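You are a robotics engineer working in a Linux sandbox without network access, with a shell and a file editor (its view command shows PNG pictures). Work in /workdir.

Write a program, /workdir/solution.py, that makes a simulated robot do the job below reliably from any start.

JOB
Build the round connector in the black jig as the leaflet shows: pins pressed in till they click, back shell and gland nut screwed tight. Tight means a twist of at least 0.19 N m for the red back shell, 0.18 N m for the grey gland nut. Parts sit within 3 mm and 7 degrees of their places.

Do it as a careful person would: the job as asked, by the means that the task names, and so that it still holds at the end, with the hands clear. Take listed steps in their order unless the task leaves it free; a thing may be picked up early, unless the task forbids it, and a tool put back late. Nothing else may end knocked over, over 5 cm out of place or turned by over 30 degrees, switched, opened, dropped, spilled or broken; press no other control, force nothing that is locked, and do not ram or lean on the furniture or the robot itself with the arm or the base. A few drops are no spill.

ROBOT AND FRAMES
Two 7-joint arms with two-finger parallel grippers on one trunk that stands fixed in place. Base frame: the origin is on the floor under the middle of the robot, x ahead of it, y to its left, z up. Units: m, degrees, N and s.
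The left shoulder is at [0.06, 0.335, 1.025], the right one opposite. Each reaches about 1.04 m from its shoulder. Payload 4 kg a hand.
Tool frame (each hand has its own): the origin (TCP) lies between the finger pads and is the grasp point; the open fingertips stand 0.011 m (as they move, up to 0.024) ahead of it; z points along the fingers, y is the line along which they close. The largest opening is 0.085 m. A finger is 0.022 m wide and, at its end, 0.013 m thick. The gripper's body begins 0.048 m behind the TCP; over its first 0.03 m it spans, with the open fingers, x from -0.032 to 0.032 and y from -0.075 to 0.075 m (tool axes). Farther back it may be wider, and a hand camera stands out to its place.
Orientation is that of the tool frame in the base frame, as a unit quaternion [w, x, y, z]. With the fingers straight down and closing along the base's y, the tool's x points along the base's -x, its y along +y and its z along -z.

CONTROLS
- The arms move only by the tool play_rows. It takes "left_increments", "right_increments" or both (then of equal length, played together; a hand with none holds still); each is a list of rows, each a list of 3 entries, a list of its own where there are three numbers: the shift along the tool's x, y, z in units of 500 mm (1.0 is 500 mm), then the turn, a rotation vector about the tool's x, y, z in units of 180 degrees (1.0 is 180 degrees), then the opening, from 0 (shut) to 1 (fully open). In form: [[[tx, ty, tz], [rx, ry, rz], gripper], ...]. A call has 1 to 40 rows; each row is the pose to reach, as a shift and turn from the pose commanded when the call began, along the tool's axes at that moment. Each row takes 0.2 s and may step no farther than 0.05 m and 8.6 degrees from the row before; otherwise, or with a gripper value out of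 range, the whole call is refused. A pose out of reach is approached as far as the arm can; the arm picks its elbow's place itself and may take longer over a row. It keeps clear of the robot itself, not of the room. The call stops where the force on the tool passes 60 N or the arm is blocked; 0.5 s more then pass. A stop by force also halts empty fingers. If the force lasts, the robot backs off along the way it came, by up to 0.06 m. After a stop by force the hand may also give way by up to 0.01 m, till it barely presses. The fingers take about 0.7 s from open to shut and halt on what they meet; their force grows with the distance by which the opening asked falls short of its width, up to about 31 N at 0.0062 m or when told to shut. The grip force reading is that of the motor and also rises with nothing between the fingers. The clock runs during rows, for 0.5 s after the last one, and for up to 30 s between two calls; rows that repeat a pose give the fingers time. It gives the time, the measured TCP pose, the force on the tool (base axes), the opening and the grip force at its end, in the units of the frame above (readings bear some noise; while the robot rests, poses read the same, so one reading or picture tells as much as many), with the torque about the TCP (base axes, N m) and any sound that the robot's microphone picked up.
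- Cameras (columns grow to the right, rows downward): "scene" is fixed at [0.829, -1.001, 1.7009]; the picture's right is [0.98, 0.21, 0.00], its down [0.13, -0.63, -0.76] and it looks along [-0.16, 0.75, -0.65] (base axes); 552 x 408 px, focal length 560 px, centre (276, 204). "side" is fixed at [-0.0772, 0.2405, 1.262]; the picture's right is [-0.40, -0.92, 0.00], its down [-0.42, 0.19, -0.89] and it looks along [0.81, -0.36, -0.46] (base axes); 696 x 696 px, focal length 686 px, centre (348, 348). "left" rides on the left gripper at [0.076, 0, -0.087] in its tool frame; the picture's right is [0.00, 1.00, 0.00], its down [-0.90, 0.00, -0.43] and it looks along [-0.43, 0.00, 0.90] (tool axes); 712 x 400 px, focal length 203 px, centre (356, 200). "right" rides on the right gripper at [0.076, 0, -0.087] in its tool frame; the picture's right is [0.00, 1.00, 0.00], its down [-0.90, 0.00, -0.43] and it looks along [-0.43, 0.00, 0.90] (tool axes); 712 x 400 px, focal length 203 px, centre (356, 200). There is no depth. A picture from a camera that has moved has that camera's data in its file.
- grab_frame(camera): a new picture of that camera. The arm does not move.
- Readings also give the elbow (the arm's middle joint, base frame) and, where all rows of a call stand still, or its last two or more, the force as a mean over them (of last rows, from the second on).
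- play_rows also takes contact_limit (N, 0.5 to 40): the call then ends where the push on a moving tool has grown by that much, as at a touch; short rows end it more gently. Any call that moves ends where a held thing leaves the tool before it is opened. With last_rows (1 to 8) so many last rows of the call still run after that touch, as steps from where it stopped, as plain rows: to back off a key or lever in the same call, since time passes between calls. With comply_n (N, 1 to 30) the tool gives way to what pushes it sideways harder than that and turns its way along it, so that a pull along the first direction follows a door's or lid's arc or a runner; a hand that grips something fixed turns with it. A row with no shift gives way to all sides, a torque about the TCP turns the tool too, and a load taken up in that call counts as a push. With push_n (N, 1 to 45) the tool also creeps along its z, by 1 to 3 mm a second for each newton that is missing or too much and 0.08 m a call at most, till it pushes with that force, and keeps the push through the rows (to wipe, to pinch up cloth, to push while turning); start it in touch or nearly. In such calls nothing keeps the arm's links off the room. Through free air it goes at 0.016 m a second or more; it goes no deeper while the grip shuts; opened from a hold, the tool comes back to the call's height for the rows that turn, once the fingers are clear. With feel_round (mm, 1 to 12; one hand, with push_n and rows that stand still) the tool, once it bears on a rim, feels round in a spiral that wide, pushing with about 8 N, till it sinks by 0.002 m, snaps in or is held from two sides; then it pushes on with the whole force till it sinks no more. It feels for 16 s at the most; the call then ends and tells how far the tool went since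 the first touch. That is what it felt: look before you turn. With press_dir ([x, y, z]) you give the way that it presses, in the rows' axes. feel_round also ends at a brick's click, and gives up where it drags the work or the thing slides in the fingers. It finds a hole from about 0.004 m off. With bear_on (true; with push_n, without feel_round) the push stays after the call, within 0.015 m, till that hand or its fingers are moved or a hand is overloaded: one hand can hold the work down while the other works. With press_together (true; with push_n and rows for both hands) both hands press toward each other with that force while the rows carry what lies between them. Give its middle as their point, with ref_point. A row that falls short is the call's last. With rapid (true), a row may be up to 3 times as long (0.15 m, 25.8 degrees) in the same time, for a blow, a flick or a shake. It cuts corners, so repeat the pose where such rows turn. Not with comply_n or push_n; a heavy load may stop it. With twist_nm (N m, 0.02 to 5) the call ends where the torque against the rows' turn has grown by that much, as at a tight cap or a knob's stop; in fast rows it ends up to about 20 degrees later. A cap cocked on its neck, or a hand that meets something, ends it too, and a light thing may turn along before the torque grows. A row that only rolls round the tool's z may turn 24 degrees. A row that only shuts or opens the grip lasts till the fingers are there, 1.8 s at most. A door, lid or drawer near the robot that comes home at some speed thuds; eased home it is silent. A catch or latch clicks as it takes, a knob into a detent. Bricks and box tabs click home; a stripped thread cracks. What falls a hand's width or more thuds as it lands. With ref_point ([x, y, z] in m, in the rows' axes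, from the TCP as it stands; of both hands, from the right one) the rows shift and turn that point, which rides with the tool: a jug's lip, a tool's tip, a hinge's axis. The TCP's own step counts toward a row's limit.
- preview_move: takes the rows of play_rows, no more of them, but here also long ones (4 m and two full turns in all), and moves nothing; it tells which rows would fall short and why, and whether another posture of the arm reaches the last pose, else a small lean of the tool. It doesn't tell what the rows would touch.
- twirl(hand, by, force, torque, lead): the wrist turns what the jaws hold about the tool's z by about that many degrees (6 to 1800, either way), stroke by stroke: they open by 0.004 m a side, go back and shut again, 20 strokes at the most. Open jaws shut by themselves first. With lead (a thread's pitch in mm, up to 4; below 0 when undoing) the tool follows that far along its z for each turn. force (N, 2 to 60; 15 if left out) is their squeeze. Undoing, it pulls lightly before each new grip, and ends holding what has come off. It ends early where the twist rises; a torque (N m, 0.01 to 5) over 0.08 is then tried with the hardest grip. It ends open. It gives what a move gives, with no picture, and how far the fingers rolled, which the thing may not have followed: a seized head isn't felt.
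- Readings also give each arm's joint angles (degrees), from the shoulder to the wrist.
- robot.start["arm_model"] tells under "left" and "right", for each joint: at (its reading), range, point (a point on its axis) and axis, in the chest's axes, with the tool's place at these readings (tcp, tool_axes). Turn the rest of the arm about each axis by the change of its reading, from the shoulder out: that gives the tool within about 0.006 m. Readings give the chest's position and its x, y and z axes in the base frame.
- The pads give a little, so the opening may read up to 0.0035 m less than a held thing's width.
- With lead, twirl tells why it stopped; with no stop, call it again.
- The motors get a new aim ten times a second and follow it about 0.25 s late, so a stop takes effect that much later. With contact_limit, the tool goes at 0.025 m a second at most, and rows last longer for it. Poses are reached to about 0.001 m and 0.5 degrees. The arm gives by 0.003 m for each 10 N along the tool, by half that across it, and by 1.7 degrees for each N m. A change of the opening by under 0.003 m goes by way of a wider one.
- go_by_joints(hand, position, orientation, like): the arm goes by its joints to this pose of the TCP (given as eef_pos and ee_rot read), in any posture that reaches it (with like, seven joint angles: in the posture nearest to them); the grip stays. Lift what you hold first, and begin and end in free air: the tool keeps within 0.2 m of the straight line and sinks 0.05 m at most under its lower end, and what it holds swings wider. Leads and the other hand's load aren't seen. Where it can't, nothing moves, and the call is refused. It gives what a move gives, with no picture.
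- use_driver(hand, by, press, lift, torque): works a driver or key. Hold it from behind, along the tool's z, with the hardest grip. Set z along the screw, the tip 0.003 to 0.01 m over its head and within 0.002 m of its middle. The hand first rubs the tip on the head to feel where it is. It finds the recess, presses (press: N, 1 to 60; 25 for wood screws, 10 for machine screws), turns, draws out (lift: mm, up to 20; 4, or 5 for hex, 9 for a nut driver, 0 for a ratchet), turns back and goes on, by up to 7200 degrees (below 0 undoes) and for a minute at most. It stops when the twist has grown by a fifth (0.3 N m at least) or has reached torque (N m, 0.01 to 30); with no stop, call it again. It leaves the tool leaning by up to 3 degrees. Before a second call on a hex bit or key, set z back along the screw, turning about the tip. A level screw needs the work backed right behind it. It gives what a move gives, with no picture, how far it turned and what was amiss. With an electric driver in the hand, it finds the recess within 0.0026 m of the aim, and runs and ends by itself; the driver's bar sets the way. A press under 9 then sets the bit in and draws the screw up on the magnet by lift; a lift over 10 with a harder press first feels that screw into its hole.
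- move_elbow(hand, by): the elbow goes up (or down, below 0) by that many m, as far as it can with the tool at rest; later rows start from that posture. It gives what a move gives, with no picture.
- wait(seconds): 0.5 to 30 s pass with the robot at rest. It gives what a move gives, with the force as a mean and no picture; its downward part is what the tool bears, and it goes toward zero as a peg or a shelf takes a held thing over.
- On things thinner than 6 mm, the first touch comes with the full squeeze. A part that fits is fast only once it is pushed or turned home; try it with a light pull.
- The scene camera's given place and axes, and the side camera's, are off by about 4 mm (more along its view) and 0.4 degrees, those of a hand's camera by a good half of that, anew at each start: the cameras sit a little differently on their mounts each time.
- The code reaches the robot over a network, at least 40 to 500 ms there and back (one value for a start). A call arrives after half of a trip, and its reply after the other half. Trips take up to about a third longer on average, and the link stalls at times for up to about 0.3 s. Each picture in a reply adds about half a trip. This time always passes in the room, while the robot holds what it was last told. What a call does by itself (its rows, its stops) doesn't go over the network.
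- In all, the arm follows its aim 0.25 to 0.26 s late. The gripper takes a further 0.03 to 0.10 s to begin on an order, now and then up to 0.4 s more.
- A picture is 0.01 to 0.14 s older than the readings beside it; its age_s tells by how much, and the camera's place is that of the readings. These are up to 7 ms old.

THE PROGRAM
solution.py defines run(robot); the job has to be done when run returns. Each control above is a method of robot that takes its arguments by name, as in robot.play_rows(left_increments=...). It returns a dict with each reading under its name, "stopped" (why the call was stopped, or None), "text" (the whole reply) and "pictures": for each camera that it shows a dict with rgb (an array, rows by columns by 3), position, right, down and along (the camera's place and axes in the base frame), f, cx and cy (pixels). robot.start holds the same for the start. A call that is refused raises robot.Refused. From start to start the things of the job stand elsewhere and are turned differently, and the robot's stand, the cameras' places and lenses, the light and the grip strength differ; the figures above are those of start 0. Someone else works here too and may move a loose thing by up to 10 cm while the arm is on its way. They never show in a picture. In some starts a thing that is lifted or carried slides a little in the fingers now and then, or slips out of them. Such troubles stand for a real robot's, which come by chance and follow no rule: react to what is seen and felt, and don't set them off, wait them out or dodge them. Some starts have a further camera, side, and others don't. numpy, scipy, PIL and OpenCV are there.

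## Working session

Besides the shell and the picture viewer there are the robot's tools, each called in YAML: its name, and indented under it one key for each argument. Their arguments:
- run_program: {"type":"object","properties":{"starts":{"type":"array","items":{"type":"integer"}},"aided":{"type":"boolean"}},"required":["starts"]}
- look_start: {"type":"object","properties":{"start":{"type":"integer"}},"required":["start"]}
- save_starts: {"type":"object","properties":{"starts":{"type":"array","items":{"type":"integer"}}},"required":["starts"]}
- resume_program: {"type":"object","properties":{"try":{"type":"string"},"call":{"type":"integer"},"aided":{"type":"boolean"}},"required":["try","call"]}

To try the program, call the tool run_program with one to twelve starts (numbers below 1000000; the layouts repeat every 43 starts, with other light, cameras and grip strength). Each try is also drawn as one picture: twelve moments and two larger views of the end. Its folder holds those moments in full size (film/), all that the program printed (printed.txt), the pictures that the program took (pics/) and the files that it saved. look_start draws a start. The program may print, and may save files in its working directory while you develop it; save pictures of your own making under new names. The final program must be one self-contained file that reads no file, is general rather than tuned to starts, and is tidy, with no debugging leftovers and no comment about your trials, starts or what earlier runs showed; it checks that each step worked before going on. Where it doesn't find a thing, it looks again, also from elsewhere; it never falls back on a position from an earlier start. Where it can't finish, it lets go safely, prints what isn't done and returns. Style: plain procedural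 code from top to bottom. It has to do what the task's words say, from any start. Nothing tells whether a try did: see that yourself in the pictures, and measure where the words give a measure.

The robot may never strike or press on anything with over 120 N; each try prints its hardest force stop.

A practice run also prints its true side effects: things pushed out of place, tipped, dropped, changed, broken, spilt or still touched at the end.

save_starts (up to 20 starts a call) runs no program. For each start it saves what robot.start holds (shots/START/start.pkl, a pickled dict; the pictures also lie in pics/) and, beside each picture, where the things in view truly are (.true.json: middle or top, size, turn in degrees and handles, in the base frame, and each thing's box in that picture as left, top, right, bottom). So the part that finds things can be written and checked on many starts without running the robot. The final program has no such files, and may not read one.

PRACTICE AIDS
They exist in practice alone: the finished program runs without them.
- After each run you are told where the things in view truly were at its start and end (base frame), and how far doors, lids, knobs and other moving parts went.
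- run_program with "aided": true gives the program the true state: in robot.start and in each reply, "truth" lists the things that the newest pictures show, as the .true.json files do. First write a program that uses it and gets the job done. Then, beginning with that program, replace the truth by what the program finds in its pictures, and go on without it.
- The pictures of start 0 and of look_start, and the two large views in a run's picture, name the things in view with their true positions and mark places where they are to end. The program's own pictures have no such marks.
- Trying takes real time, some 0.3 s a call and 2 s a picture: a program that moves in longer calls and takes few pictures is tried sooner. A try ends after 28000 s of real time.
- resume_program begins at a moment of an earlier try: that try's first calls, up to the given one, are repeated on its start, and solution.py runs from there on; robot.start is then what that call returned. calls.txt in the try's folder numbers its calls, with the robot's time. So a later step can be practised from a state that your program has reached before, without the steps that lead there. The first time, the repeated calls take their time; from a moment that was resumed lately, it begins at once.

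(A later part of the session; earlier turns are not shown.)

```bash
cd /workdir; cat src/c_see.py src/d_fit.py
```

```text
# ---------------------------------------------------------------- pictures

def make_view(camera, picture, reading):
    """A picture with its camera's pose; for a hand camera also the tool's pose and opening."""
    axes = np.array([picture["right"], picture["down"], picture["along"]], float).T
    pose = frame(picture["position"], Rotation.from_matrix(axes).as_matrix())
    view = {"camera": camera, "rgb": np.asarray(picture["rgb"], np.float32)[..., :3], "pose": pose,
            "f": picture["f"], "centre": np.array([picture["cx"], picture["cy"]]) - 0.5}
    view["clear"] = np.ones(view["rgb"].shape[:2], np.float32)
    if camera in HANDS:
        seen = (pose @ np.linalg.inv(CAMERA))[:3, 3] - np.array(reading[camera + "_eef_pos"])
        S["offsets"][camera].append(seen)
        view["pose"] = shifted(pose, -np.median(S["offsets"][camera], axis=0))
        view["tool"] = view["pose"] @ np.linalg.inv(CAMERA)
        mask_hand(view, reading[camera + "_width"])
    return view


def camera_pose(view, mount=None):
    if view["camera"] not in HANDS:
        return view["pose"]
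    return nudged(view["pose"], S["mount"][view["camera"]] if mount is None else mount)


def project(view, X, mount=None):
    """Pixels of base points; those behind the camera land far outside."""
    T = camera_pose(view, mount)
    q = (X - T[:3, 3]) @ T[:3, :3]
    return q[..., :2] / np.maximum(q[..., 2:], 1e-4) * view["f"] + view["centre"]


def sample(image, uv):
    uv = np.clip(uv, -9, 2000).astype(np.float32)
    flat = uv.reshape(-1, 1, 2) if uv.ndim != 3 else uv
    out = cv2.remap(image, flat[..., 0], flat[..., 1], cv2.INTER_LINEAR)
    return out.reshape(uv.shape[:-1] + image.shape[2:])


def mask_hand(view, width):
    """Blank the pixels that show the hand itself."""
    tip, y = fingertip(width), width / 2
    for side in (1, -1):
        for box in (((-0.012, 0.012), (y, y + 0.017), (tip - 0.040, tip + 0.001)),
                    ((-0.020, 0.020), (y, y + 0.036), (tip - 0.058, tip - 0.034)),
                    ((-0.022, 0.022), (0.0, 0.080), (-0.080, -0.046)),
                    ((-0.018, 0.018), (y + 0.02, 0.080), (-0.080, tip - 0.036))):
            corners = box_corners(*box) * (1, side, 1)
            uv = np.round(project(view, carry(view["tool"], corners))).astype(np.int32)
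            cv2.fillConvexPoly(view["clear"], cv2.convexHull(uv), 0.0)


# ---------------------------------------------------------------- finding things by colour

def ramp(x, low, high):
    return np.clip((x - low) / (high - low), 0, 1)


def colour_maps(view):
    """How well each pixel fits each colour, judged against the blue of the bench."""
    if "maps" not in view:
        log = np.log(view["rgb"] + 4)
        blue = (log[..., 2] - log[..., 0] > 0.3) & (log[..., 2] - log[..., 1] > 0.08) & (log[..., 2] > 4.3)
        if blue.mean() < 0.005:
            view["clear"] = view["clear"] * 0
            blue[:] = True
        log = log - np.median(log[blue], axis=0)
        g, a, b = log[..., 1], log[..., 0] - log[..., 1], log[..., 2] - log[..., 1]
        view["maps"] = {
            "bench": ramp(a - b, 0.2, 0.1) * ramp(g, -0.9, -0.6),
            "black": ramp(g, -0.5, -0.8) * ramp(np.abs(a - 0.15), 0.45, 0.3) * ramp(b, -0.6, -0.4),
            "orange": ramp(a, 0.5, 0.7) * ramp(b, -0.35, -0.5),
            "red": ramp(a, 0.5, 0.75) * ramp(b, -0.45, -0.3),
            "yellow": ramp(b, -0.35, -0.6) * ramp(a, 0.05, 0.2) * ramp(a, 0.7, 0.55),
            "green": ramp(a, -0.1, -0.35) * ramp(b, -0.3, -0.5),
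            "white": ramp(g, 0.1, 0.25) * ramp(a - b, 0.26, 0.36) * ramp(a - b, 0.75, 0.6),
            "paper": ramp(g, -0.2, 0.05) * ramp(a - b, 0.3, 0.4) * ramp(a - b, 0.75, 0.6),
            "grey": ramp(a - b, 0.12, 0.22) * ramp(a - b, 0.6, 0.45) * ramp(g, -0.8, -0.55),
            "dark": ramp(g, -0.15, -0.5),
        }
    return view["maps"]


def floor_plan(centre, half, cell):
    xs = np.arange(centre[0] - half[0], centre[0] + half[0], cell)
    ys = np.arange(centre[1] - half[1], centre[1] + half[1], cell)
    x, y = np.meshgrid(xs, ys)
    return {"points": np.dstack([x, y, 0 * x]), "cell": cell, "layers": {}}


def layer(plan, views, colour, z, best=False):
    """A colour's map over the level plane at z: the views' mean, or the most that any shows."""
    key = (colour, z, best)
    if key not in plan["layers"]:
        X = plan["points"] + z * UP
        total, weights, most = 0.0, 0.0, 0.0
        for view in views:
            maps = colour_maps(view)
            uv = project(view, X)
            ray = camera_pose(view)[:3, 3] - X
            clear = sample(view["clear"], uv)
            weight = clear * np.minimum(view["f"] * np.maximum(ray[..., 2], 0) / (ray ** 2).sum(-1), 700)
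            value = sample(maps[colour], uv)
            total, weights, most = total + weight * value, weights + weight, np.maximum(most, clear * value)
        plan["layers"][key] = (most if best else total / (weights + 10)).astype(np.float32)
    return plan["layers"][key]


def band(r0, r1):
    r, a = np.meshgrid(np.linspace(r0, r1, 8), np.radians(np.arange(0, 360, 5)))
    return np.column_stack([(r * np.cos(a)).ravel(), (r * np.sin(a)).ravel()])


def strip(xs, ys):
    return np.array([(x, y) for x in xs for y in ys])


# Each entry: colour, height, whether one view is enough, where on the thing, weight.
LOOKS = {
    "jig": [("black", 0.028, False, band(0.010, 0.042), 0.8), ("bench", 0.028, True, band(0.070, 0.076), 0.2)],
    "back": [("red", 0.040, False, band(0.005, 0.027), 0.8), ("bench", 0.040, True, band(0.035, 0.040), 0.2)],
    "insert": [("orange", 0.022, False, band(0.003, 0.020), 0.8), ("bench", 0.022, True, band(0.027, 0.032), 0.2)],
    "spacer": [("white", 0.012, False, band(0.0, 0.007), 0.5), ("white", 0.012, False, band(0.008, 0.021), 0.4),
               ("bench", 0.012, True, band(0.027, 0.032), 0.6), ("white", 0.012, False, band(0.027, 0.034), -0.5),
               ("bench", 0.010, False, band(0.0, 0.020), -0.3)],
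    "ring": [("yellow", 0.009, False, band(0.011, 0.015), 1.0), ("bench", 0.010, True, band(0.020, 0.025), 0.3),
             ("yellow", 0.009, False, band(0.020, 0.026), -0.5)],
    "shell": [("grey", 0.026, False, band(0.024, 0.030), 0.7), ("dark", 0.026, False, band(0.0, 0.016), 0.4),
              ("bench", 0.026, True, band(0.045, 0.049), 0.3), ("grey", 0.026, False, band(0.044, 0.052), -0.4),
              ("bench", 0.026, False, band(0.022, 0.029), -0.4)],
    "nut": [("grey", 0.022, False, band(0.010, 0.018), 0.5), ("dark", 0.026, False, band(0.0, 0.005), 0.3),
            ("bench", 0.022, True, band(0.025, 0.030), 0.4), ("grey", 0.022, False, band(0.026, 0.032), -0.4),
            ("bench", 0.018, False, band(0.0, 0.017), -0.4)],
    "seal": [("black", 0.014, False, band(0.0, 0.009), 0.7), ("bench", 0.014, True, band(0.016, 0.021), 0.4),
             ("black", 0.014, False, band(0.020, 0.028), -0.7)],
    "earth": [("green", 0.062, False, band(0.0, 0.005), 1.0), ("green", 0.062, False, band(0.011, 0.018), -1.0)],
    "brass": [("yellow", 0.062, False, band(0.0, 0.005), 1.0), ("yellow", 0.062, False, band(0.011, 0.018), -1.0)],
    "rack": [("bench", 0.040, False, strip(np.linspace(-0.08, 0.08, 40), (-0.015, 0, 0.015)), -0.5),
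             ("yellow", 0.060, False, strip((-0.068, -0.034, 0.034, 0.068), (-0.002, 0, 0.002)), 1.0)],
    "leaflet": [("paper", 0.010, False, strip(np.linspace(-0.2, 0.2, 50), (-0.089,)), 0.3),
                ("paper", 0.090, False, strip(np.linspace(-0.2, 0.2, 50), (-0.043,)), 0.2),
                ("paper", 0.170, False, strip(np.linspace(-0.2, 0.2, 50), (0.003,)), 0.2),
                ("bench", 0.0, True, strip(np.linspace(-0.2, 0.2, 50), (-0.105, -0.112)), 0.3),
                ("bench", 0.010, True, strip(np.linspace(-0.2, 0.2, 50), (-0.089,)), -0.3),
                ("bench", 0.010, True, strip((-0.225, -0.217, 0.217, 0.225), (-0.089,)), 0.15),
                ("bench", 0.010, True, strip((-0.203, -0.195, 0.195, 0.203), (-0.089,)), -0.15)],
}


def score_map(plan, views, kind, yaw=0.0):
    score = 0.0
    for colour, height, best, where, weight in LOOKS[kind]:
        cells = np.round(where @ turn("z", yaw)[:2, :2].T / plan["cell"]).astype(int)
        n = np.abs(cells).max()
        kernel = np.zeros((2 * n + 1, 2 * n + 1), np.float32)
        np.add.at(kernel, (cells[:, 1] + n, cells[:, 0] + n), weight / len(cells))
        image = layer(plan, views, colour, S["bench"] + height, best)
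        score = score + cv2.filter2D(image, -1, kernel, borderType=cv2.BORDER_CONSTANT)
    return score


def best_spot(plan, views, kind, allowed, yaws=(0.0,)):
    """The pose on the bench that looks most like this kind of thing, and its score."""
    best = (None, -np.inf)
    for yaw in yaws:
        score = np.where(allowed, score_map(plan, views, kind, yaw), -9)
        cell = np.unravel_index(score.argmax(), score.shape)
        if score[cell] > best[1]:
            best = (upright(plan["points"][cell] + S["bench"] * UP, yaw), float(score[cell]))
    return best


def bench_height(views):
    """The level at which the views agree best on where the blue top is."""
    plan = floor_plan((0.65, -0.1), (0.55, 0.7), 0.006)
    heights, errors = np.arange(0.60, 0.90, 0.005), []
    for z in heights:
        uvs = [project(view, plan["points"] + z * UP) for view in views]
        blue = np.array([sample(colour_maps(v)["bench"], uv) for v, uv in zip(views, uvs)])
        clear = np.array([sample(v["clear"], uv) for v, uv in zip(views, uvs)])
        mean = (blue * clear).sum(0) / (clear.sum(0) + 1e-6)
        errors.append((clear * (blue - mean) ** 2).sum() / (clear * blue).sum())
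    return float(heights[np.argmin(errors)])


def bench_outline(views):
    """Corners of the blue top."""
    plan = floor_plan((0.65, -0.1), (0.7, 0.9), 0.005)
    blue = (layer(plan, views, "bench", S["bench"]) > 0.45).astype(np.uint8)
    count, labels, stats, _ = cv2.connectedComponentsWithStats(cv2.morphologyEx(blue, cv2.MORPH_OPEN, np.ones((5, 5))))
    if count < 2:
        raise Trouble("the bench is not in sight")
    top = plan["points"][labels == 1 + stats[1:, cv2.CC_STAT_AREA].argmax()][:, :2]
    (x, y), size, yaw = cv2.minAreaRect(top.astype(np.float32))
    return upright((x, y, S["bench"]), yaw), np.array(size) / 2


def inside_bench(X):
    """How far these points lie inside the bench's edge."""
    pose, half = S["outline"]
    return (half - np.abs(carry(np.linalg.inv(pose), X)[..., :2])).min(-1)


# ---------------------------------------------------------------- measuring things by their edges

def hidden_by(kind, pose, eye, X):
    """Which of these base points that thing hides from the eye."""
    inverse = np.linalg.inv(pose)
    p, e = carry(inverse, X), carry(inverse, eye)
    d = e - p
    rise = np.where(np.abs(d[:, 2]) < 1e-6, 1e-6, d[:, 2])
    nearest = -(p[:, :2] * d[:, :2]).sum(1) / ((d[:, :2] ** 2).sum(1) + 1e-12)
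    hidden = np.zeros(len(X), bool)
    for r, bottom, top in BODIES[kind]:
        first, last = np.clip(np.sort([(bottom + 2e-4 - p[:, 2]) / rise, (top - 2e-4 - p[:, 2]) / rise], axis=0), 0, 1)
        closest = p + np.clip(nearest, first, last)[:, None] * d
        hidden |= (last > first) & (np.hypot(closest[:, 0], closest[:, 1]) < r - 1e-4)
    return hidden


def contour(surface, eye):
    """Edge points where the line of sight grazes a round surface."""
    ray = eye - surface[:, :3]
    ray /= np.linalg.norm(ray, axis=1, keepdims=True)
    grazed = np.abs((ray * surface[:, 3:6]).sum(1)) < 0.04
    return np.column_stack([surface[:, :3], np.cross(ray, surface[:, 3:6]), surface[:, 6:]])[grazed]


def outline(kind, pose, view, covers=()):
    """The edges of a thing at this pose that the view shows, in the thing's frame."""
    eye = camera_pose(view)[:3, 3]
    rows = EDGES[kind]
    if kind in SIDES:
        rows = np.vstack([rows, contour(SIDES[kind], carry(np.linalg.inv(pose), eye))])
    X = carry(pose, rows[:, :3])
    shown = ~hidden_by(kind, pose, eye, X)
    for other, where in covers:
        shown &= ~hidden_by(other, where, eye, X)
    uv = project(view, X)
    for offset in ((2, 2), (2, -2), (-2, 2), (-2, -2)):
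        shown &= sample(view["clear"], uv + offset) > 0.99
    return rows[shown]


def normals(view, pose, rows):
    """Pixels of edge points, and the directions in which the edges' insides lie."""
    uv = project(view, carry(pose, rows[:, :3]))
    t = project(view, carry(pose, rows[:, :3] + 1e-4 * rows[:, 3:6])) - uv
    return uv, t[:, ::-1] * (1, -1) / (np.linalg.norm(t, axis=1, keepdims=True) + 1e-12)


def step_strength(slope, rows):
    """How well colour slopes (..., points, 3) fit the steps that these edge points expect."""
    steps = rows[:, 6:9]
    return np.where(steps.any(1), (slope * steps).sum(-1), 0.6 * np.linalg.norm(slope, axis=-1))


def trace(view, pose, rows, reach):
    """Seek each edge across its line: where it is found, its direction, its weight and its offset."""
    uv, n = normals(view, pose, rows)
    s = np.arange(-reach - 2, reach + 2.01, 0.25)
    sideways = n[:, ::-1] * (0.8, -0.8)
    profile = sum(sample(view["rgb"], uv + k * sideways + s[:, None, None] * n) for k in (-1, 0, 1)) / 3
    g = step_strength(4 * gaussian_filter1d(profile, 2.4, axis=0, order=1), rows)
    peak = (g[1:-1] > g[2:]) & (g[1:-1] >= g[:-2]) & (np.abs(s[1:-1, None]) <= reach)
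    score = np.where(peak, g[1:-1] * np.exp(-0.5 * (s[1:-1, None] / reach) ** 2), 0)
    k, i = score.argmax(0) + 1, np.arange(len(rows))
    before, top, after = g[k - 1, i], g[k, i], g[k + 1, i]
    found = score.max(0) > 2
    offset = found * (s[k] + 0.125 * (before - after) / np.minimum(before - 2 * top + after, -1e-6))
    return uv + n * offset[:, None], n, found * np.minimum(1, top / 8), offset


def match(kind, pose, views, covers=()):
    """The share of a thing's edges that lie where this pose puts them."""
    good, count = 0.0, 0
    for view in views:
        rows = outline(kind, pose, view, covers)
        if len(rows):
            _, _, weight, offset = trace(view, pose, rows, 2.0)
            good += (weight * np.exp(-0.5 * (offset / 0.7) ** 2)).sum()
        count += max(len(rows), 0.3 * len(EDGES[kind]))
    return good / count


def fit(kind, guess, views, spread, pivot=None, covers=(), start=None, mount=False, reaches=(4, 3, 2, 1.5, 1.5)):
    """The pose near guess whose edges fit the views best, and how well they fit.

    spread tells how far it may shift (m) and turn (degrees) in the axes of pivot.
    With mount, the place of the views' camera on its hand is fitted too.
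    """
    pivot = guess if pivot is None else pivot
    inside = np.linalg.inv(pivot) @ guess
    hand = views[0]["camera"]
    scale = np.r_[spread[:3], np.radians(spread[3:]), [0.003] * 3, np.radians([0.4] * 3)]
    count = 12 if mount else 6
    v = np.zeros(12)
    if start is not None:
        offset = np.linalg.inv(pivot) @ start @ np.linalg.inv(inside)
        v[:6] = np.r_[offset[:3, 3], Rotation.from_matrix(offset[:3, :3]).as_rotvec()] / scale[:6]

    def place(v):
        return nudged(pivot, v[:6] * scale[:6]) @ inside

    def misses(v, seen):
        pose, seat = place(v), v[6:] * scale[6:] if mount else None
        return np.concatenate([((project(view, carry(pose, X), seat) - uv) * n).sum(1) for view, X, uv, n, _ in seen])

    for reach in reaches:
        shown = [(view, outline(kind, place(v), view, covers)) for view in views]
        seen = [(view, rows[:, :3]) + trace(view, place(v), rows, reach)[:3] for view, rows in shown if len(rows)]
        if not seen:
            return guess, 0.0
        weight = np.concatenate([entry[4] for entry in seen])
        for repeat in range(4):
            miss = misses(v, seen)
            J = np.column_stack([(misses(v + 0.01 * e, seen) - miss) / 0.01 for e in np.eye(12)[:count]])
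            w = weight / (1 + (miss / max(0.4, reach / (2 + repeat))) ** 2)
            v[:count] -= np.linalg.solve(J.T @ (J * w[:, None]) + np.eye(count), J.T @ (w * miss) + v[:count])
        if mount:
            S["mount"][hand] = v[6:] * scale[6:]
    return place(v), match(kind, place(v), views, covers)


def scan(kind, poses, shifts, view, covers=()):
    """For each pose the shift at which the picture's slopes fit its edges best, best first."""
    if "slopes" not in view:
        view["slopes"] = [cv2.Sobel(cv2.GaussianBlur(view["rgb"], (0, 0), 1.0), -1, 1 - k, k) / 8 for k in (0, 1)]
    found = []
    for pose in poses:
        rows = outline(kind, pose, view, covers)
        if len(rows):
            n = normals(view, pose, rows)[1]
            uv = project(view, carry(pose, rows[:, :3]) + shifts[:, None])
            slope = sample(view["slopes"][0], uv) * n[:, :1] + sample(view["slopes"][1], uv) * n[:, 1:]
            score = np.tanh(step_strength(slope, rows) / 10).mean(1)
            found.append((score.max(), shifted(pose, shifts[score.argmax()])))
    return [pose for _, pose in sorted(found, key=lambda entry: -entry[0])]


STANDING = (0.01, 0.01, 1e-5, 0.01, 0.01, 10)
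PERCHED = (0.005, 0.005, 0.005, 3, 3, 10)


def measure(kind, guess, views, span=0.006, any_yaw=False, spread=STANDING, covers=()):
    """The pose of an upright thing that stands within span of guess, and how well it fits."""
    steps = np.arange(-span, span + 1e-6, 0.001)
    yaws = np.arange(0, PERIOD.get(kind, 1), 4) if any_yaw else [0]
    starts = []
    for pose in scan(kind, [guess @ upright((0, 0, 0), yaw) for yaw in yaws], box_corners(steps, steps, [0]),
                     views[-1], covers):
        if len(starts) < 5 and all(abs(wrap(heading(pose) - heading(other))) > 30 for other in starts):
            starts.append(pose)
    if kind not in PERIOD:
        spread = spread[:5] + (0.01,)
    fits = [fit(kind, pose, views, spread, covers=covers) for pose in starts]
    return max(fits, key=lambda entry: entry[1], default=(guess, 0.0))
```

```bash
cd /workdir; cat src/e_move.py src/f_find.py
```

```text
# ---------------------------------------------------------------- the robot's controls

def ask(control, **arguments):
    try:
        reply = getattr(S["robot"], control)(**arguments)
    except S["robot"].Refused as refusal:
        raise Trouble("the robot refused: %s" % refusal)
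    if "left_eef_pos" in reply:
        S["now"] = reply
    S["heard"] += str(reply.get("heard", ""))
    return reply


def tool(hand):
    w, x, y, z = S["now"][hand + "_ee_rot"]
    return frame(S["now"][hand + "_eef_pos"], Rotation.from_quat([x, y, z, w]).as_matrix())


def snap(camera):
    return make_view(camera, ask("grab_frame", camera=camera)["pictures"][camera], S["now"])


def offset(A, B):
    """The shift (m) and the turn (degrees) that lead from A to B, in A's axes."""
    D = np.linalg.inv(A) @ B
    return D[:3, 3], Rotation.from_matrix(D[:3, :3]).as_rotvec(degrees=True)


def between(A, B, stride):
    shift, rotation = offset(A, B)
    n = int(max(np.linalg.norm(shift) / stride, np.linalg.norm(rotation) / 8.4)) + 1
    return [nudged(A, np.r_[shift, np.radians(rotation)] * k / n) for k in range(1, n + 1)]


def row(hand, shift, rotation):
    return [(shift / 0.5).tolist(), (rotation / 180).tolist(), S["opening"][hand] / FULL_OPENING]


def glide(hand, poses, stride=0.048, rest=0, **options):
    """Lead the tool straight from pose to pose. Returns why it stopped, or None."""
    while poses:
        here = tool(hand)
        poses = [T for A, B in zip([here] + poses, poses) for T in between(A, B, stride)]
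        moves = [offset(here, T) for T in poses]
        n = 1
        while n < min(len(moves), 40 - rest) and np.linalg.norm(moves[n][1] - moves[n - 1][1]) < 8.5:
            n += 1
        poses = poses[n:]
        rows = [row(hand, *move) for move in moves[:n]]
        rows += rows[-1:] * (0 if poses else rest)
        stopped = ask("play_rows", **{hand + "_increments": rows}, **options)["stopped"]
        if stopped:
            return stopped
    return None


def stay(hand, count, **options):
    return ask("play_rows", **{hand + "_increments": [row(hand, np.zeros(3), np.zeros(3))] * count}, **options)


def set_opening(hand, width):
    """Open or shut the fingers; returns the opening that they reach."""
    S["opening"][hand] = float(np.clip(width, 0, FULL_OPENING))
    return stay(hand, 2)[hand + "_width"]


def settle(hand, T, within=0.0004, point=(0, 0, 0)):
    """Correct the tool's pose until this point of it is where T puts it."""
    for _ in range(4):
        here = tool(hand)
        miss = np.linalg.norm(carry(here, np.array(point)) - carry(T, np.array(point)))
        if miss < within and np.linalg.norm(offset(here, T)[1]) < 1000 * within:
            break
        glide(hand, [T], stride=0.02, rest=1)


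# ---------------------------------------------------------------- reach and room

UPPER_ARM, FOREARM, WRIST = 0.421, 0.315, 0.3095  # the last from the middle of the wrist to the TCP
NEAREST, FARTHEST = 0.262, 0.730  # of the wrist from the shoulder
SIDE = {"left": 1, "right": -1}
BLOCKS = {"jig": [(.046, .046, .031), (.068, .010, .006)], "shell": [(.030, .030, .026)], "rack": [(.085, .022, .050)]}


def shoulder(hand):
    return np.array(S["now"]["chest position"]) + (0.06, 0.335 * SIDE[hand], 0)


def arm_line(hand, T):
    return T[:3, 3] - WRIST * T[:3, 2] - shoulder(hand)


def wrist_roll(hand, T):
    """How far the tool's yaw is from the middle of the wrist's range."""
    return wrap(heading(T) - bearing(arm_line(hand, T)) - 168 * SIDE[hand])


def strain(hand, T):
    """0 for an easy pose, more near the arm's limits, infinite beyond them. The elbow is taken to be up."""
    d = arm_line(hand, T)
    length = np.linalg.norm(d)
    if not NEAREST - 0.001 < length < FARTHEST + 0.001:
        return np.inf
    dip = np.arccos((FOREARM ** 2 + length ** 2 - UPPER_ARM ** 2) / (2 * FOREARM * length)) - np.arcsin(d[2] / length)
    R = (turn("z", bearing(d)) @ turn("y", np.degrees(dip) + 90)).T @ T[:3, :3]
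    swing, bend, roll = Rotation.from_matrix(R).as_euler("ZYZ", degrees=True)
    loads = np.array([(length - 0.69) / (FARTHEST - 0.69 + 0.001), (0.33 - length) / (0.33 - NEAREST + 0.001),
                      (abs(wrap(roll + 168 * SIDE[hand])) - 100) / 50, (abs(swing) - 80) / 40, (bend - 100) / 14, (22 - bend) / 12])
    return np.inf if loads.max() > 1 else float((np.maximum(loads, 0) ** 2).sum())


def within_reach(hand, T):
    """T moved level toward or away from the shoulder as far as the arm needs."""
    d = arm_line(hand, T)
    length = np.clip(np.linalg.norm(d), NEAREST, FARTHEST)
    return shifted(T, along(bearing(d)) * (np.sqrt(max(length ** 2 - d[2] ** 2, 0)) - np.hypot(d[0], d[1])))


def hand_balls(hand, T, width):
    """Balls (x, y, z, radius) that fill the hand and the forearm."""
    tip, y = fingertip(width), width / 2
    balls = [(0, 0, -0.11, 0.042), (0.082, 0, -0.096, 0.021), (0.057, -0.015, -0.151, 0.03), (0.057, 0.04, -0.151, 0.03)]
    balls += [(0, 0, -z, 0.048) for z in (0.16, 0.21, 0.26, WRIST)]
    for s in (1, -1):
        balls += [(x, s * (y + 0.007), tip - z, 0.008) for x in (-0.004, 0.004) for z in (0.007, 0.018, 0.030)]
        balls += [(0, s * (y + 0.017), tip - 0.052, 0.019), (0, s * 0.054, -0.075, 0.021), (0, s * 0.02, -0.068, 0.022)]
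    balls = np.array(balls)
    balls[:, :3] = carry(T, balls[:, :3])
    d = arm_line(hand, T)
    forearm = [np.r_[shoulder(hand) + d * (1 - back / np.linalg.norm(d)), 0.05] for back in (0.08, 0.16)]
    return np.vstack([balls, forearm])


def part_balls(name, pose):
    """Balls that fill a part."""
    balls = []
    for r, bottom, top in BODIES[kind_of(name)]:
        r = 0.04 if name == "shell" and bottom else r
        size = min(r, (top - bottom) / 2, 0.008)
        for z in (bottom + size, top - size):
            balls += [np.r_[(r - size) * along(a) + z * UP, size + 0.001] for a in range(0, 360, 45)]
    balls = np.array(balls)
    balls[:, :3] = carry(pose, balls[:, :3])
    return balls


def gaps(X, skip=()):
    """How far these points are from the nearest thing on the bench."""
    found = [np.ones(X.shape[:-1])]
    for name, pose in S["things"].items():
        if name in skip:
            continue
        x, y, z = np.moveaxis(carry(np.linalg.inv(pose), X), -1, 0)
        if name == "leaflet":
            found += [np.max([np.abs(x) - 0.212, 0.5 * z - 0.866 * (y + 0.098), z - 0.266], axis=0), 0.16 - y]
        outside = [(np.abs(x) - a, np.abs(y) - b, z - h) for a, b, h in BLOCKS.get(name, ())]
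        outside += [(np.hypot(x, y) - r, bottom - z, z - top) for r, bottom, top in BODIES.get(kind_of(name), ())]
        found += [np.linalg.norm(np.maximum(d, 0), axis=0) + np.minimum(np.max(d, axis=0), 0) for d in outside]
    return np.min(found, axis=0)


def room(balls, skip=()):
    """The least gap between a set of balls and the things on the bench."""
    return (gaps(balls[..., :3], skip) - balls[..., 3]).min(-1)


def room_at(hand, T, lifts=0.0):
    """The least gap round the hand and what it holds, with the tool at T or that much higher."""
    balls, skip = hand_balls(hand, T, max(S["opening"][hand], S["now"][hand + "_width"])), ()
    if S["held"]:
        balls, skip = np.vstack([balls, part_balls(S["held"]["name"], T @ S["held"]["pose"])]), (S["held"]["name"],)
    balls = balls + np.multiply.outer(lifts, (0, 0, 1, 0))[..., None, :]
    return np.minimum(room(balls, skip), (balls[..., 2] - balls[..., 3]).min(-1) - S["bench"] + 0.005)


def crossing(hand, A, B, bow):
    """Poses from A, the tool's pose, to B. The wrist rolls by way of the middle of its range, upright if need be."""
    joint = -SIDE[hand] * S["now"][hand + "_joint angles"][6]
    turned = (wrist_roll(hand, B) - joint - wrap(wrist_roll(hand, A) - joint)
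              + bearing(arm_line(hand, B)) - bearing(arm_line(hand, A)))
    shift, leans = B[:3, 3] - A[:3, 3], np.array([leaning(A), leaning(B)])
    for knots, turns, dips in (((0, 1), (0, 1), leans), ((0, 0.25, 0.75, 1), (0, 0, 1, 1), (leans[0], 0, 0, leans[1]))):
        rates = np.hypot(np.diff(turns) * turned, np.diff(dips)) / np.diff(knots)
        n = int(max((np.linalg.norm(shift) + np.linalg.norm(bow)) / pace(), rates.max() / 7.8)) + 1
        way = [within_reach(hand, tool_pose(A[:3, 3] + t * shift + np.sin(np.pi * t) * bow,
                                            heading(A) + turned * np.interp(t, knots, turns), np.interp(t, knots, dips)))
               for t in np.linspace(0, 1, n + 1)]
        if np.abs(leans).max() < 10 or all(strain(hand, T) < np.inf for T in way):
            break
    return way


def pace():
    """The longest step of a row: what is held goes slowly."""
    return 0.02 if S["held"] else 0.044


def route(hand, goal):
    """A way to goal that keeps clear of everything known; a held part stays low, so that a fall does little."""
    here = tool(hand)
    far = apart(here, goal) > 0.03 or np.linalg.norm(offset(here, goal)[1]) > 20
    wanted = 0.016 if far else min(0.01, room_at(hand, here), room_at(hand, goal)) - 0.001
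    level = (min if S["held"] else max)(here[2, 3], goal[2, 3])
    ends = [shifted(T, min(level - T[2, 3], 0.1) * UP) for T in (here, goal)]
    lifts = np.r_[np.arange(0, 0.06, 0.005), np.arange(0.06, 0.25, 0.015)]
    ways = []
    for bow in (0, 0.04, -0.04, 0.08, -0.08) if apart(here, goal) > 0.08 else (0,):
        way = crossing(hand, *ends, bow * along(bearing(goal[:3, 3] - here[:3, 3]) + 90))
        free = np.array([np.minimum.accumulate(room_at(hand, T, lifts)[::-1])[::-1] for T in way])
        needed = lifts[(free >= np.minimum(wanted, free[:, -1:])).argmax(1)]
        run = np.r_[0, np.cumsum([apart(A, B) + 0.003 for A, B in zip(way, way[1:])])]
        needed = (needed - 1.2 * np.maximum(0, np.abs(run[:, None] - run) - 1.1 * run[1])).max(1)
        gap = min(wanted, free[:, -1].min())
        ways.append((needed.mean() + 0.15 * abs(bow) - 20 * gap, gap,
                     [within_reach(hand, shifted(T, lift * UP)) for T, lift in zip(way, needed)]))
    _, gap, way = min(ways, key=lambda entry: entry[0])
    if gap < min(wanted, 0):
        raise Trouble("there is no free way for the hand")
    return way + [shifted(goal, max(0, way[-1][2, 3] - goal[2, 3]) * UP), goal]


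def reachable(hand, goal):
    """Whether there is a free way to goal that the arm can follow."""
    try:
        way = route(hand, goal)
    except Trouble:
        return False
    rows = [row(hand, *offset(tool(hand), T)) for T in way[::-(len(way) // 40 + 1)][::-1]]
    return "fall short" not in ask("preview_move", **{hand + "_increments": rows})["text"]


def unwind(hand):
    """Bring the arm back to its usual posture, high over the bench."""
    glide(hand, [shifted(tool(hand), max(0, S["bench"] + 0.28 - tool(hand)[2, 3]) * UP)], stride=pace())
    direction = np.clip(bearing(tool(hand)[:3, 3] - shoulder(hand)), -45, 45)
    for distance in (0.5, 0.42, 0.56, 0.34):
        T = tool_pose(shoulder(hand) + distance * along(direction) + 0.05 * UP, direction + 180)
        x, y, z, w = Rotation.from_matrix(T[:3, :3]).as_quat()
        try:
            ask("go_by_joints", hand=hand, position=T[:3, 3].tolist(), orientation=[w, x, y, z],
                like=[-direction, 20, 0, 85, 0, 75, 0])
            return
        except Trouble:
            continue


def travel(hand, goal, rest=2):
    """Go to goal through free air."""
    for attempt in range(3):
        if attempt == 2 or abs(S["now"][hand + "_joint angles"][4]) > 100 and S["now"][hand + "_joint angles"][5] < 0:
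            unwind(hand)
        stopped = glide(hand, route(hand, goal), stride=pace() + 0.004, rest=rest)
        if stopped:
            raise Trouble("the arm was stopped on its way: " + stopped)
        if close_to(tool(hand), goal, 0.006, 3):
            return
    raise Trouble("the arm does not reach")


def close_to(A, B, distance, angle):
    shift, rotation = offset(A, B)
    return np.linalg.norm(shift) < distance and np.linalg.norm(rotation) < angle


def park(hand):
    """Take the hand up and aside."""
    at = shoulder(hand) + 0.33 * along(50 * SIDE[hand]) + 0.03 * UP
    if np.linalg.norm(tool(hand)[:3, 3] - at) > 0.03:
        roll = np.clip(wrist_roll(hand, tool(hand)), -120, 120)
        travel(hand, tool_pose(at, (50 + 168) * SIDE[hand] + roll), rest=0)


def other(hand):
    return HANDS[hand == "left"]


def use(hand):
    """Make way for this hand."""
    if S["busy"] != hand:
        park(other(hand))
        S["busy"] = hand

# ---------------------------------------------------------------- keeping track of the things

LOOSE = ("back", "insert", "spacer", "ring", "shell", "nut", "seal")
RACKED = {"earth": 0.0, "brass 1": -0.068, "brass 2": -0.034, "brass 3": 0.034, "brass 4": 0.068}  # along the rack
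IN_RACK = {"earth": 0.004, "brass": 0.007}  # height of a racked pin's foot


def covers(name):
    """The things near enough to hide a part of this one."""
    near = {other: pose for other, pose in S["things"].items() if other != name and apart(pose, S["things"][name]) < 0.1}
    found = [(kind_of(other), pose) for other, pose in near.items() if kind_of(other) in BODIES]
    return found + ([("slab", S["things"]["rack"])] if name in RACKED and name not in S["built"] else [])


def seek(name, views, near=None, radius=0.5, yaws=(0.0,), cell=0.0025):
    """The free spot on the bench that looks most like this thing, and its score."""
    centre = (S["outline"][0] if near is None else near)[:2, 3]
    plan = floor_plan(centre, [radius + 0.09] * 2, cell)
    X = plan["points"] + (S["bench"] + 0.005) * UP
    allowed = (inside_bench(X) > 0) & (np.linalg.norm(X[..., :2] - centre, axis=-1) < radius)
    allowed &= gaps(X, (name, "rack") if name in RACKED else (name,) + tuple(RACKED)) > 0.008
    return best_spot(plan, views, kind_of(name), allowed, yaws)


def find_rack(views):
    """The rack with its pins, by the green one in its middle."""
    for name in ("rack",) + tuple(RACKED):
        S["things"].pop(name, None)
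    earth = seek("earth", views)[0]
    rack = seek("rack", views, earth, 0.004, range(0, 180, 2))[0]
    S["things"]["rack"] = rack = frame(earth[:3, 3], rack[:3, :3])
    for name, x in RACKED.items():
        S["things"][name] = rack @ frame((x, 0, IN_RACK[kind_of(name)]))


def survey(views):
    """Find everything on the bench, roughly."""
    S["outline"] = bench_outline(views)
    jig = S["things"].get("jig")
    S["things"] = {}
    S["things"]["leaflet"] = seek("leaflet", views, yaws=range(-180, 1, 3), cell=0.005)[0]
    S["things"]["jig"] = seek("jig", views)[0] if jig is None else jig
    find_rack(views)
    for name in LOOSE:
        S["things"][name] = seek(name, views)[0]


def look_from(hand, target, roll, height, low=-0.15):
    """A hand camera's view of a point: the TCP that high above it, the point that low in the picture."""
    T = tool_pose((0, 0, 0), bearing(target - shoulder(hand)) + 168 * SIDE[hand] + roll)
    eye = (T @ CAMERA)[:3]
    ray = eye[:, 2] + low * eye[:, 1]
    poses = [within_reach(hand, shifted(T, target - eye[:, 3] + ray * (height + extra + eye[2, 3]) / ray[2]))
             for extra in (0, 0.02, 0.04, 0.07, 0.11, 0.16, 0.22)]
    S["opening"][hand] = FULL_OPENING
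    travel(hand, next((T for T in poses if room_at(hand, T) > 0.025), poses[-1]))
    return snap(hand)


def feel_height(hand):
    """The bench's height, by a light touch of the shut fingertips on the jig's rim."""
    jig = S["things"]["jig"]
    rims = [tool_pose(carry(jig, 0.04 * along(side) + (0.03 + fingertip(0)) * UP), heading(tool(hand)))
            for side in range(0, 360, 90)]
    T = min(rims, key=lambda T: trouble_at(hand, T, 0.015, 0, ("jig",)))
    S["opening"][hand] = 0.0
    travel(hand, shifted(T, 0.015 * UP))
    if not lower(hand, shifted(T, -0.012 * UP), 3):
        raise Trouble("the jig is not where the pictures put it")
    stay(hand, 3, push_n=3)
    height = tool(hand)[2, 3] - fingertip(0) - 0.03
    rise(hand, 0.02)
    return height


def calibrate(hand):
    """Look at the jig from several sides. This fixes the camera's seat, and the first time the jig's pose too."""
    use(hand)
    first = not S["calibrated"]
    spread = (0.01, 0.01, 0.02, 0.01, 0.01, 10) if first else (1e-5, 1e-5, 1e-5, 0.01, 0.01, 0.01)
    views, reaches = [], (8, 6, 4, 3, 2, 1.5, 1.5)
    sense = 1 if wrist_roll(hand, tool(hand)) > 0 else -1
    for roll, height, low in ((120, 0.11, -0.15), (100, 0.05, 0), (10, 0.05, 0.1), (0, 0.05, -0.5), (-100, 0.05, 0))[not first:]:
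        jig = S["things"]["jig"]
        views.append(look_from(hand, jig[:3, 3] + 0.03 * UP, sense * roll, height + 0.08 * len(S["built"][:1]), low))
        if first and len(views) == 1:
            jig = seek("jig", views, jig, 0.04)[0]
            jig = max((measure("jig", shifted(jig, dz * UP), views, any_yaw=True, spread=spread)
                       for dz in (-0.01, 0, 0.01)), key=lambda entry: entry[1])[0]
        jig, quality = fit("jig", jig, views, spread, covers=covers("jig"), mount=len(views) > first, reaches=reaches)
        S["things"]["jig"], S["bench"] = jig, jig[2, 3]
    if first and quality > 0.6:
        S["bench"] = feel_height(hand)
        S["things"]["jig"], quality = fit("jig", shifted(jig, (S["bench"] - jig[2, 3]) * UP), views, STANDING,
                                          mount=True, reaches=reaches)
    if quality < 0.6:
        S["mount"][hand] = np.zeros(6)
        raise Trouble("the jig could not be measured")
    S["calibrated"].append(hand)
    return views


def look_round(hand, point):
    """Close views of a point from above and from three sides."""
    sense = 1 if wrist_roll(hand, tool(hand)) > 0 else -1
    return [look_from(hand, point, sense * roll, 0.06, low=low) for roll, low in ((120, 0.3), (0, 0.3), (0, -0.4), (-120, 0.3))]


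def look_for(name, view):
    """Measure a part in this view, at its last place or near it. Tells whether it was found."""
    kind, last = kind_of(name), S["things"][name]
    for radius in (0.015, 0.13):
        spot, score = seek(name, [view], last, radius, cell=0.0015)
        S["things"][name] = spot = frame(np.r_[spot[:2, 3], last[2, 3]], last[:3, :3])
        pose, quality = measure(kind, spot, [view], any_yaw=True, covers=covers(name))
        if quality > 0.5 and score > 0.25:
            S["things"][name] = pose
            return True
    S["things"][name] = last
    return False


def notice_moves(view):
    """Follow loose parts that this view shows to have left their places."""
    for name in LOOSE:
        if name in S["built"] or name not in S["things"]:
            continue
        last = S["things"][name]
        uv = project(view, carry(last, EDGES[name][:, :3] * 0.85))
        if sample(view["clear"], uv).min() > 0.99 and sample(colour_maps(view)["bench"], uv).mean() > 0.7:
            spot, score = seek(name, [view], last, 0.12)
            if score > 0.5:
                S["things"][name] = frame(spot[:3, 3], last[:3, :3])
```

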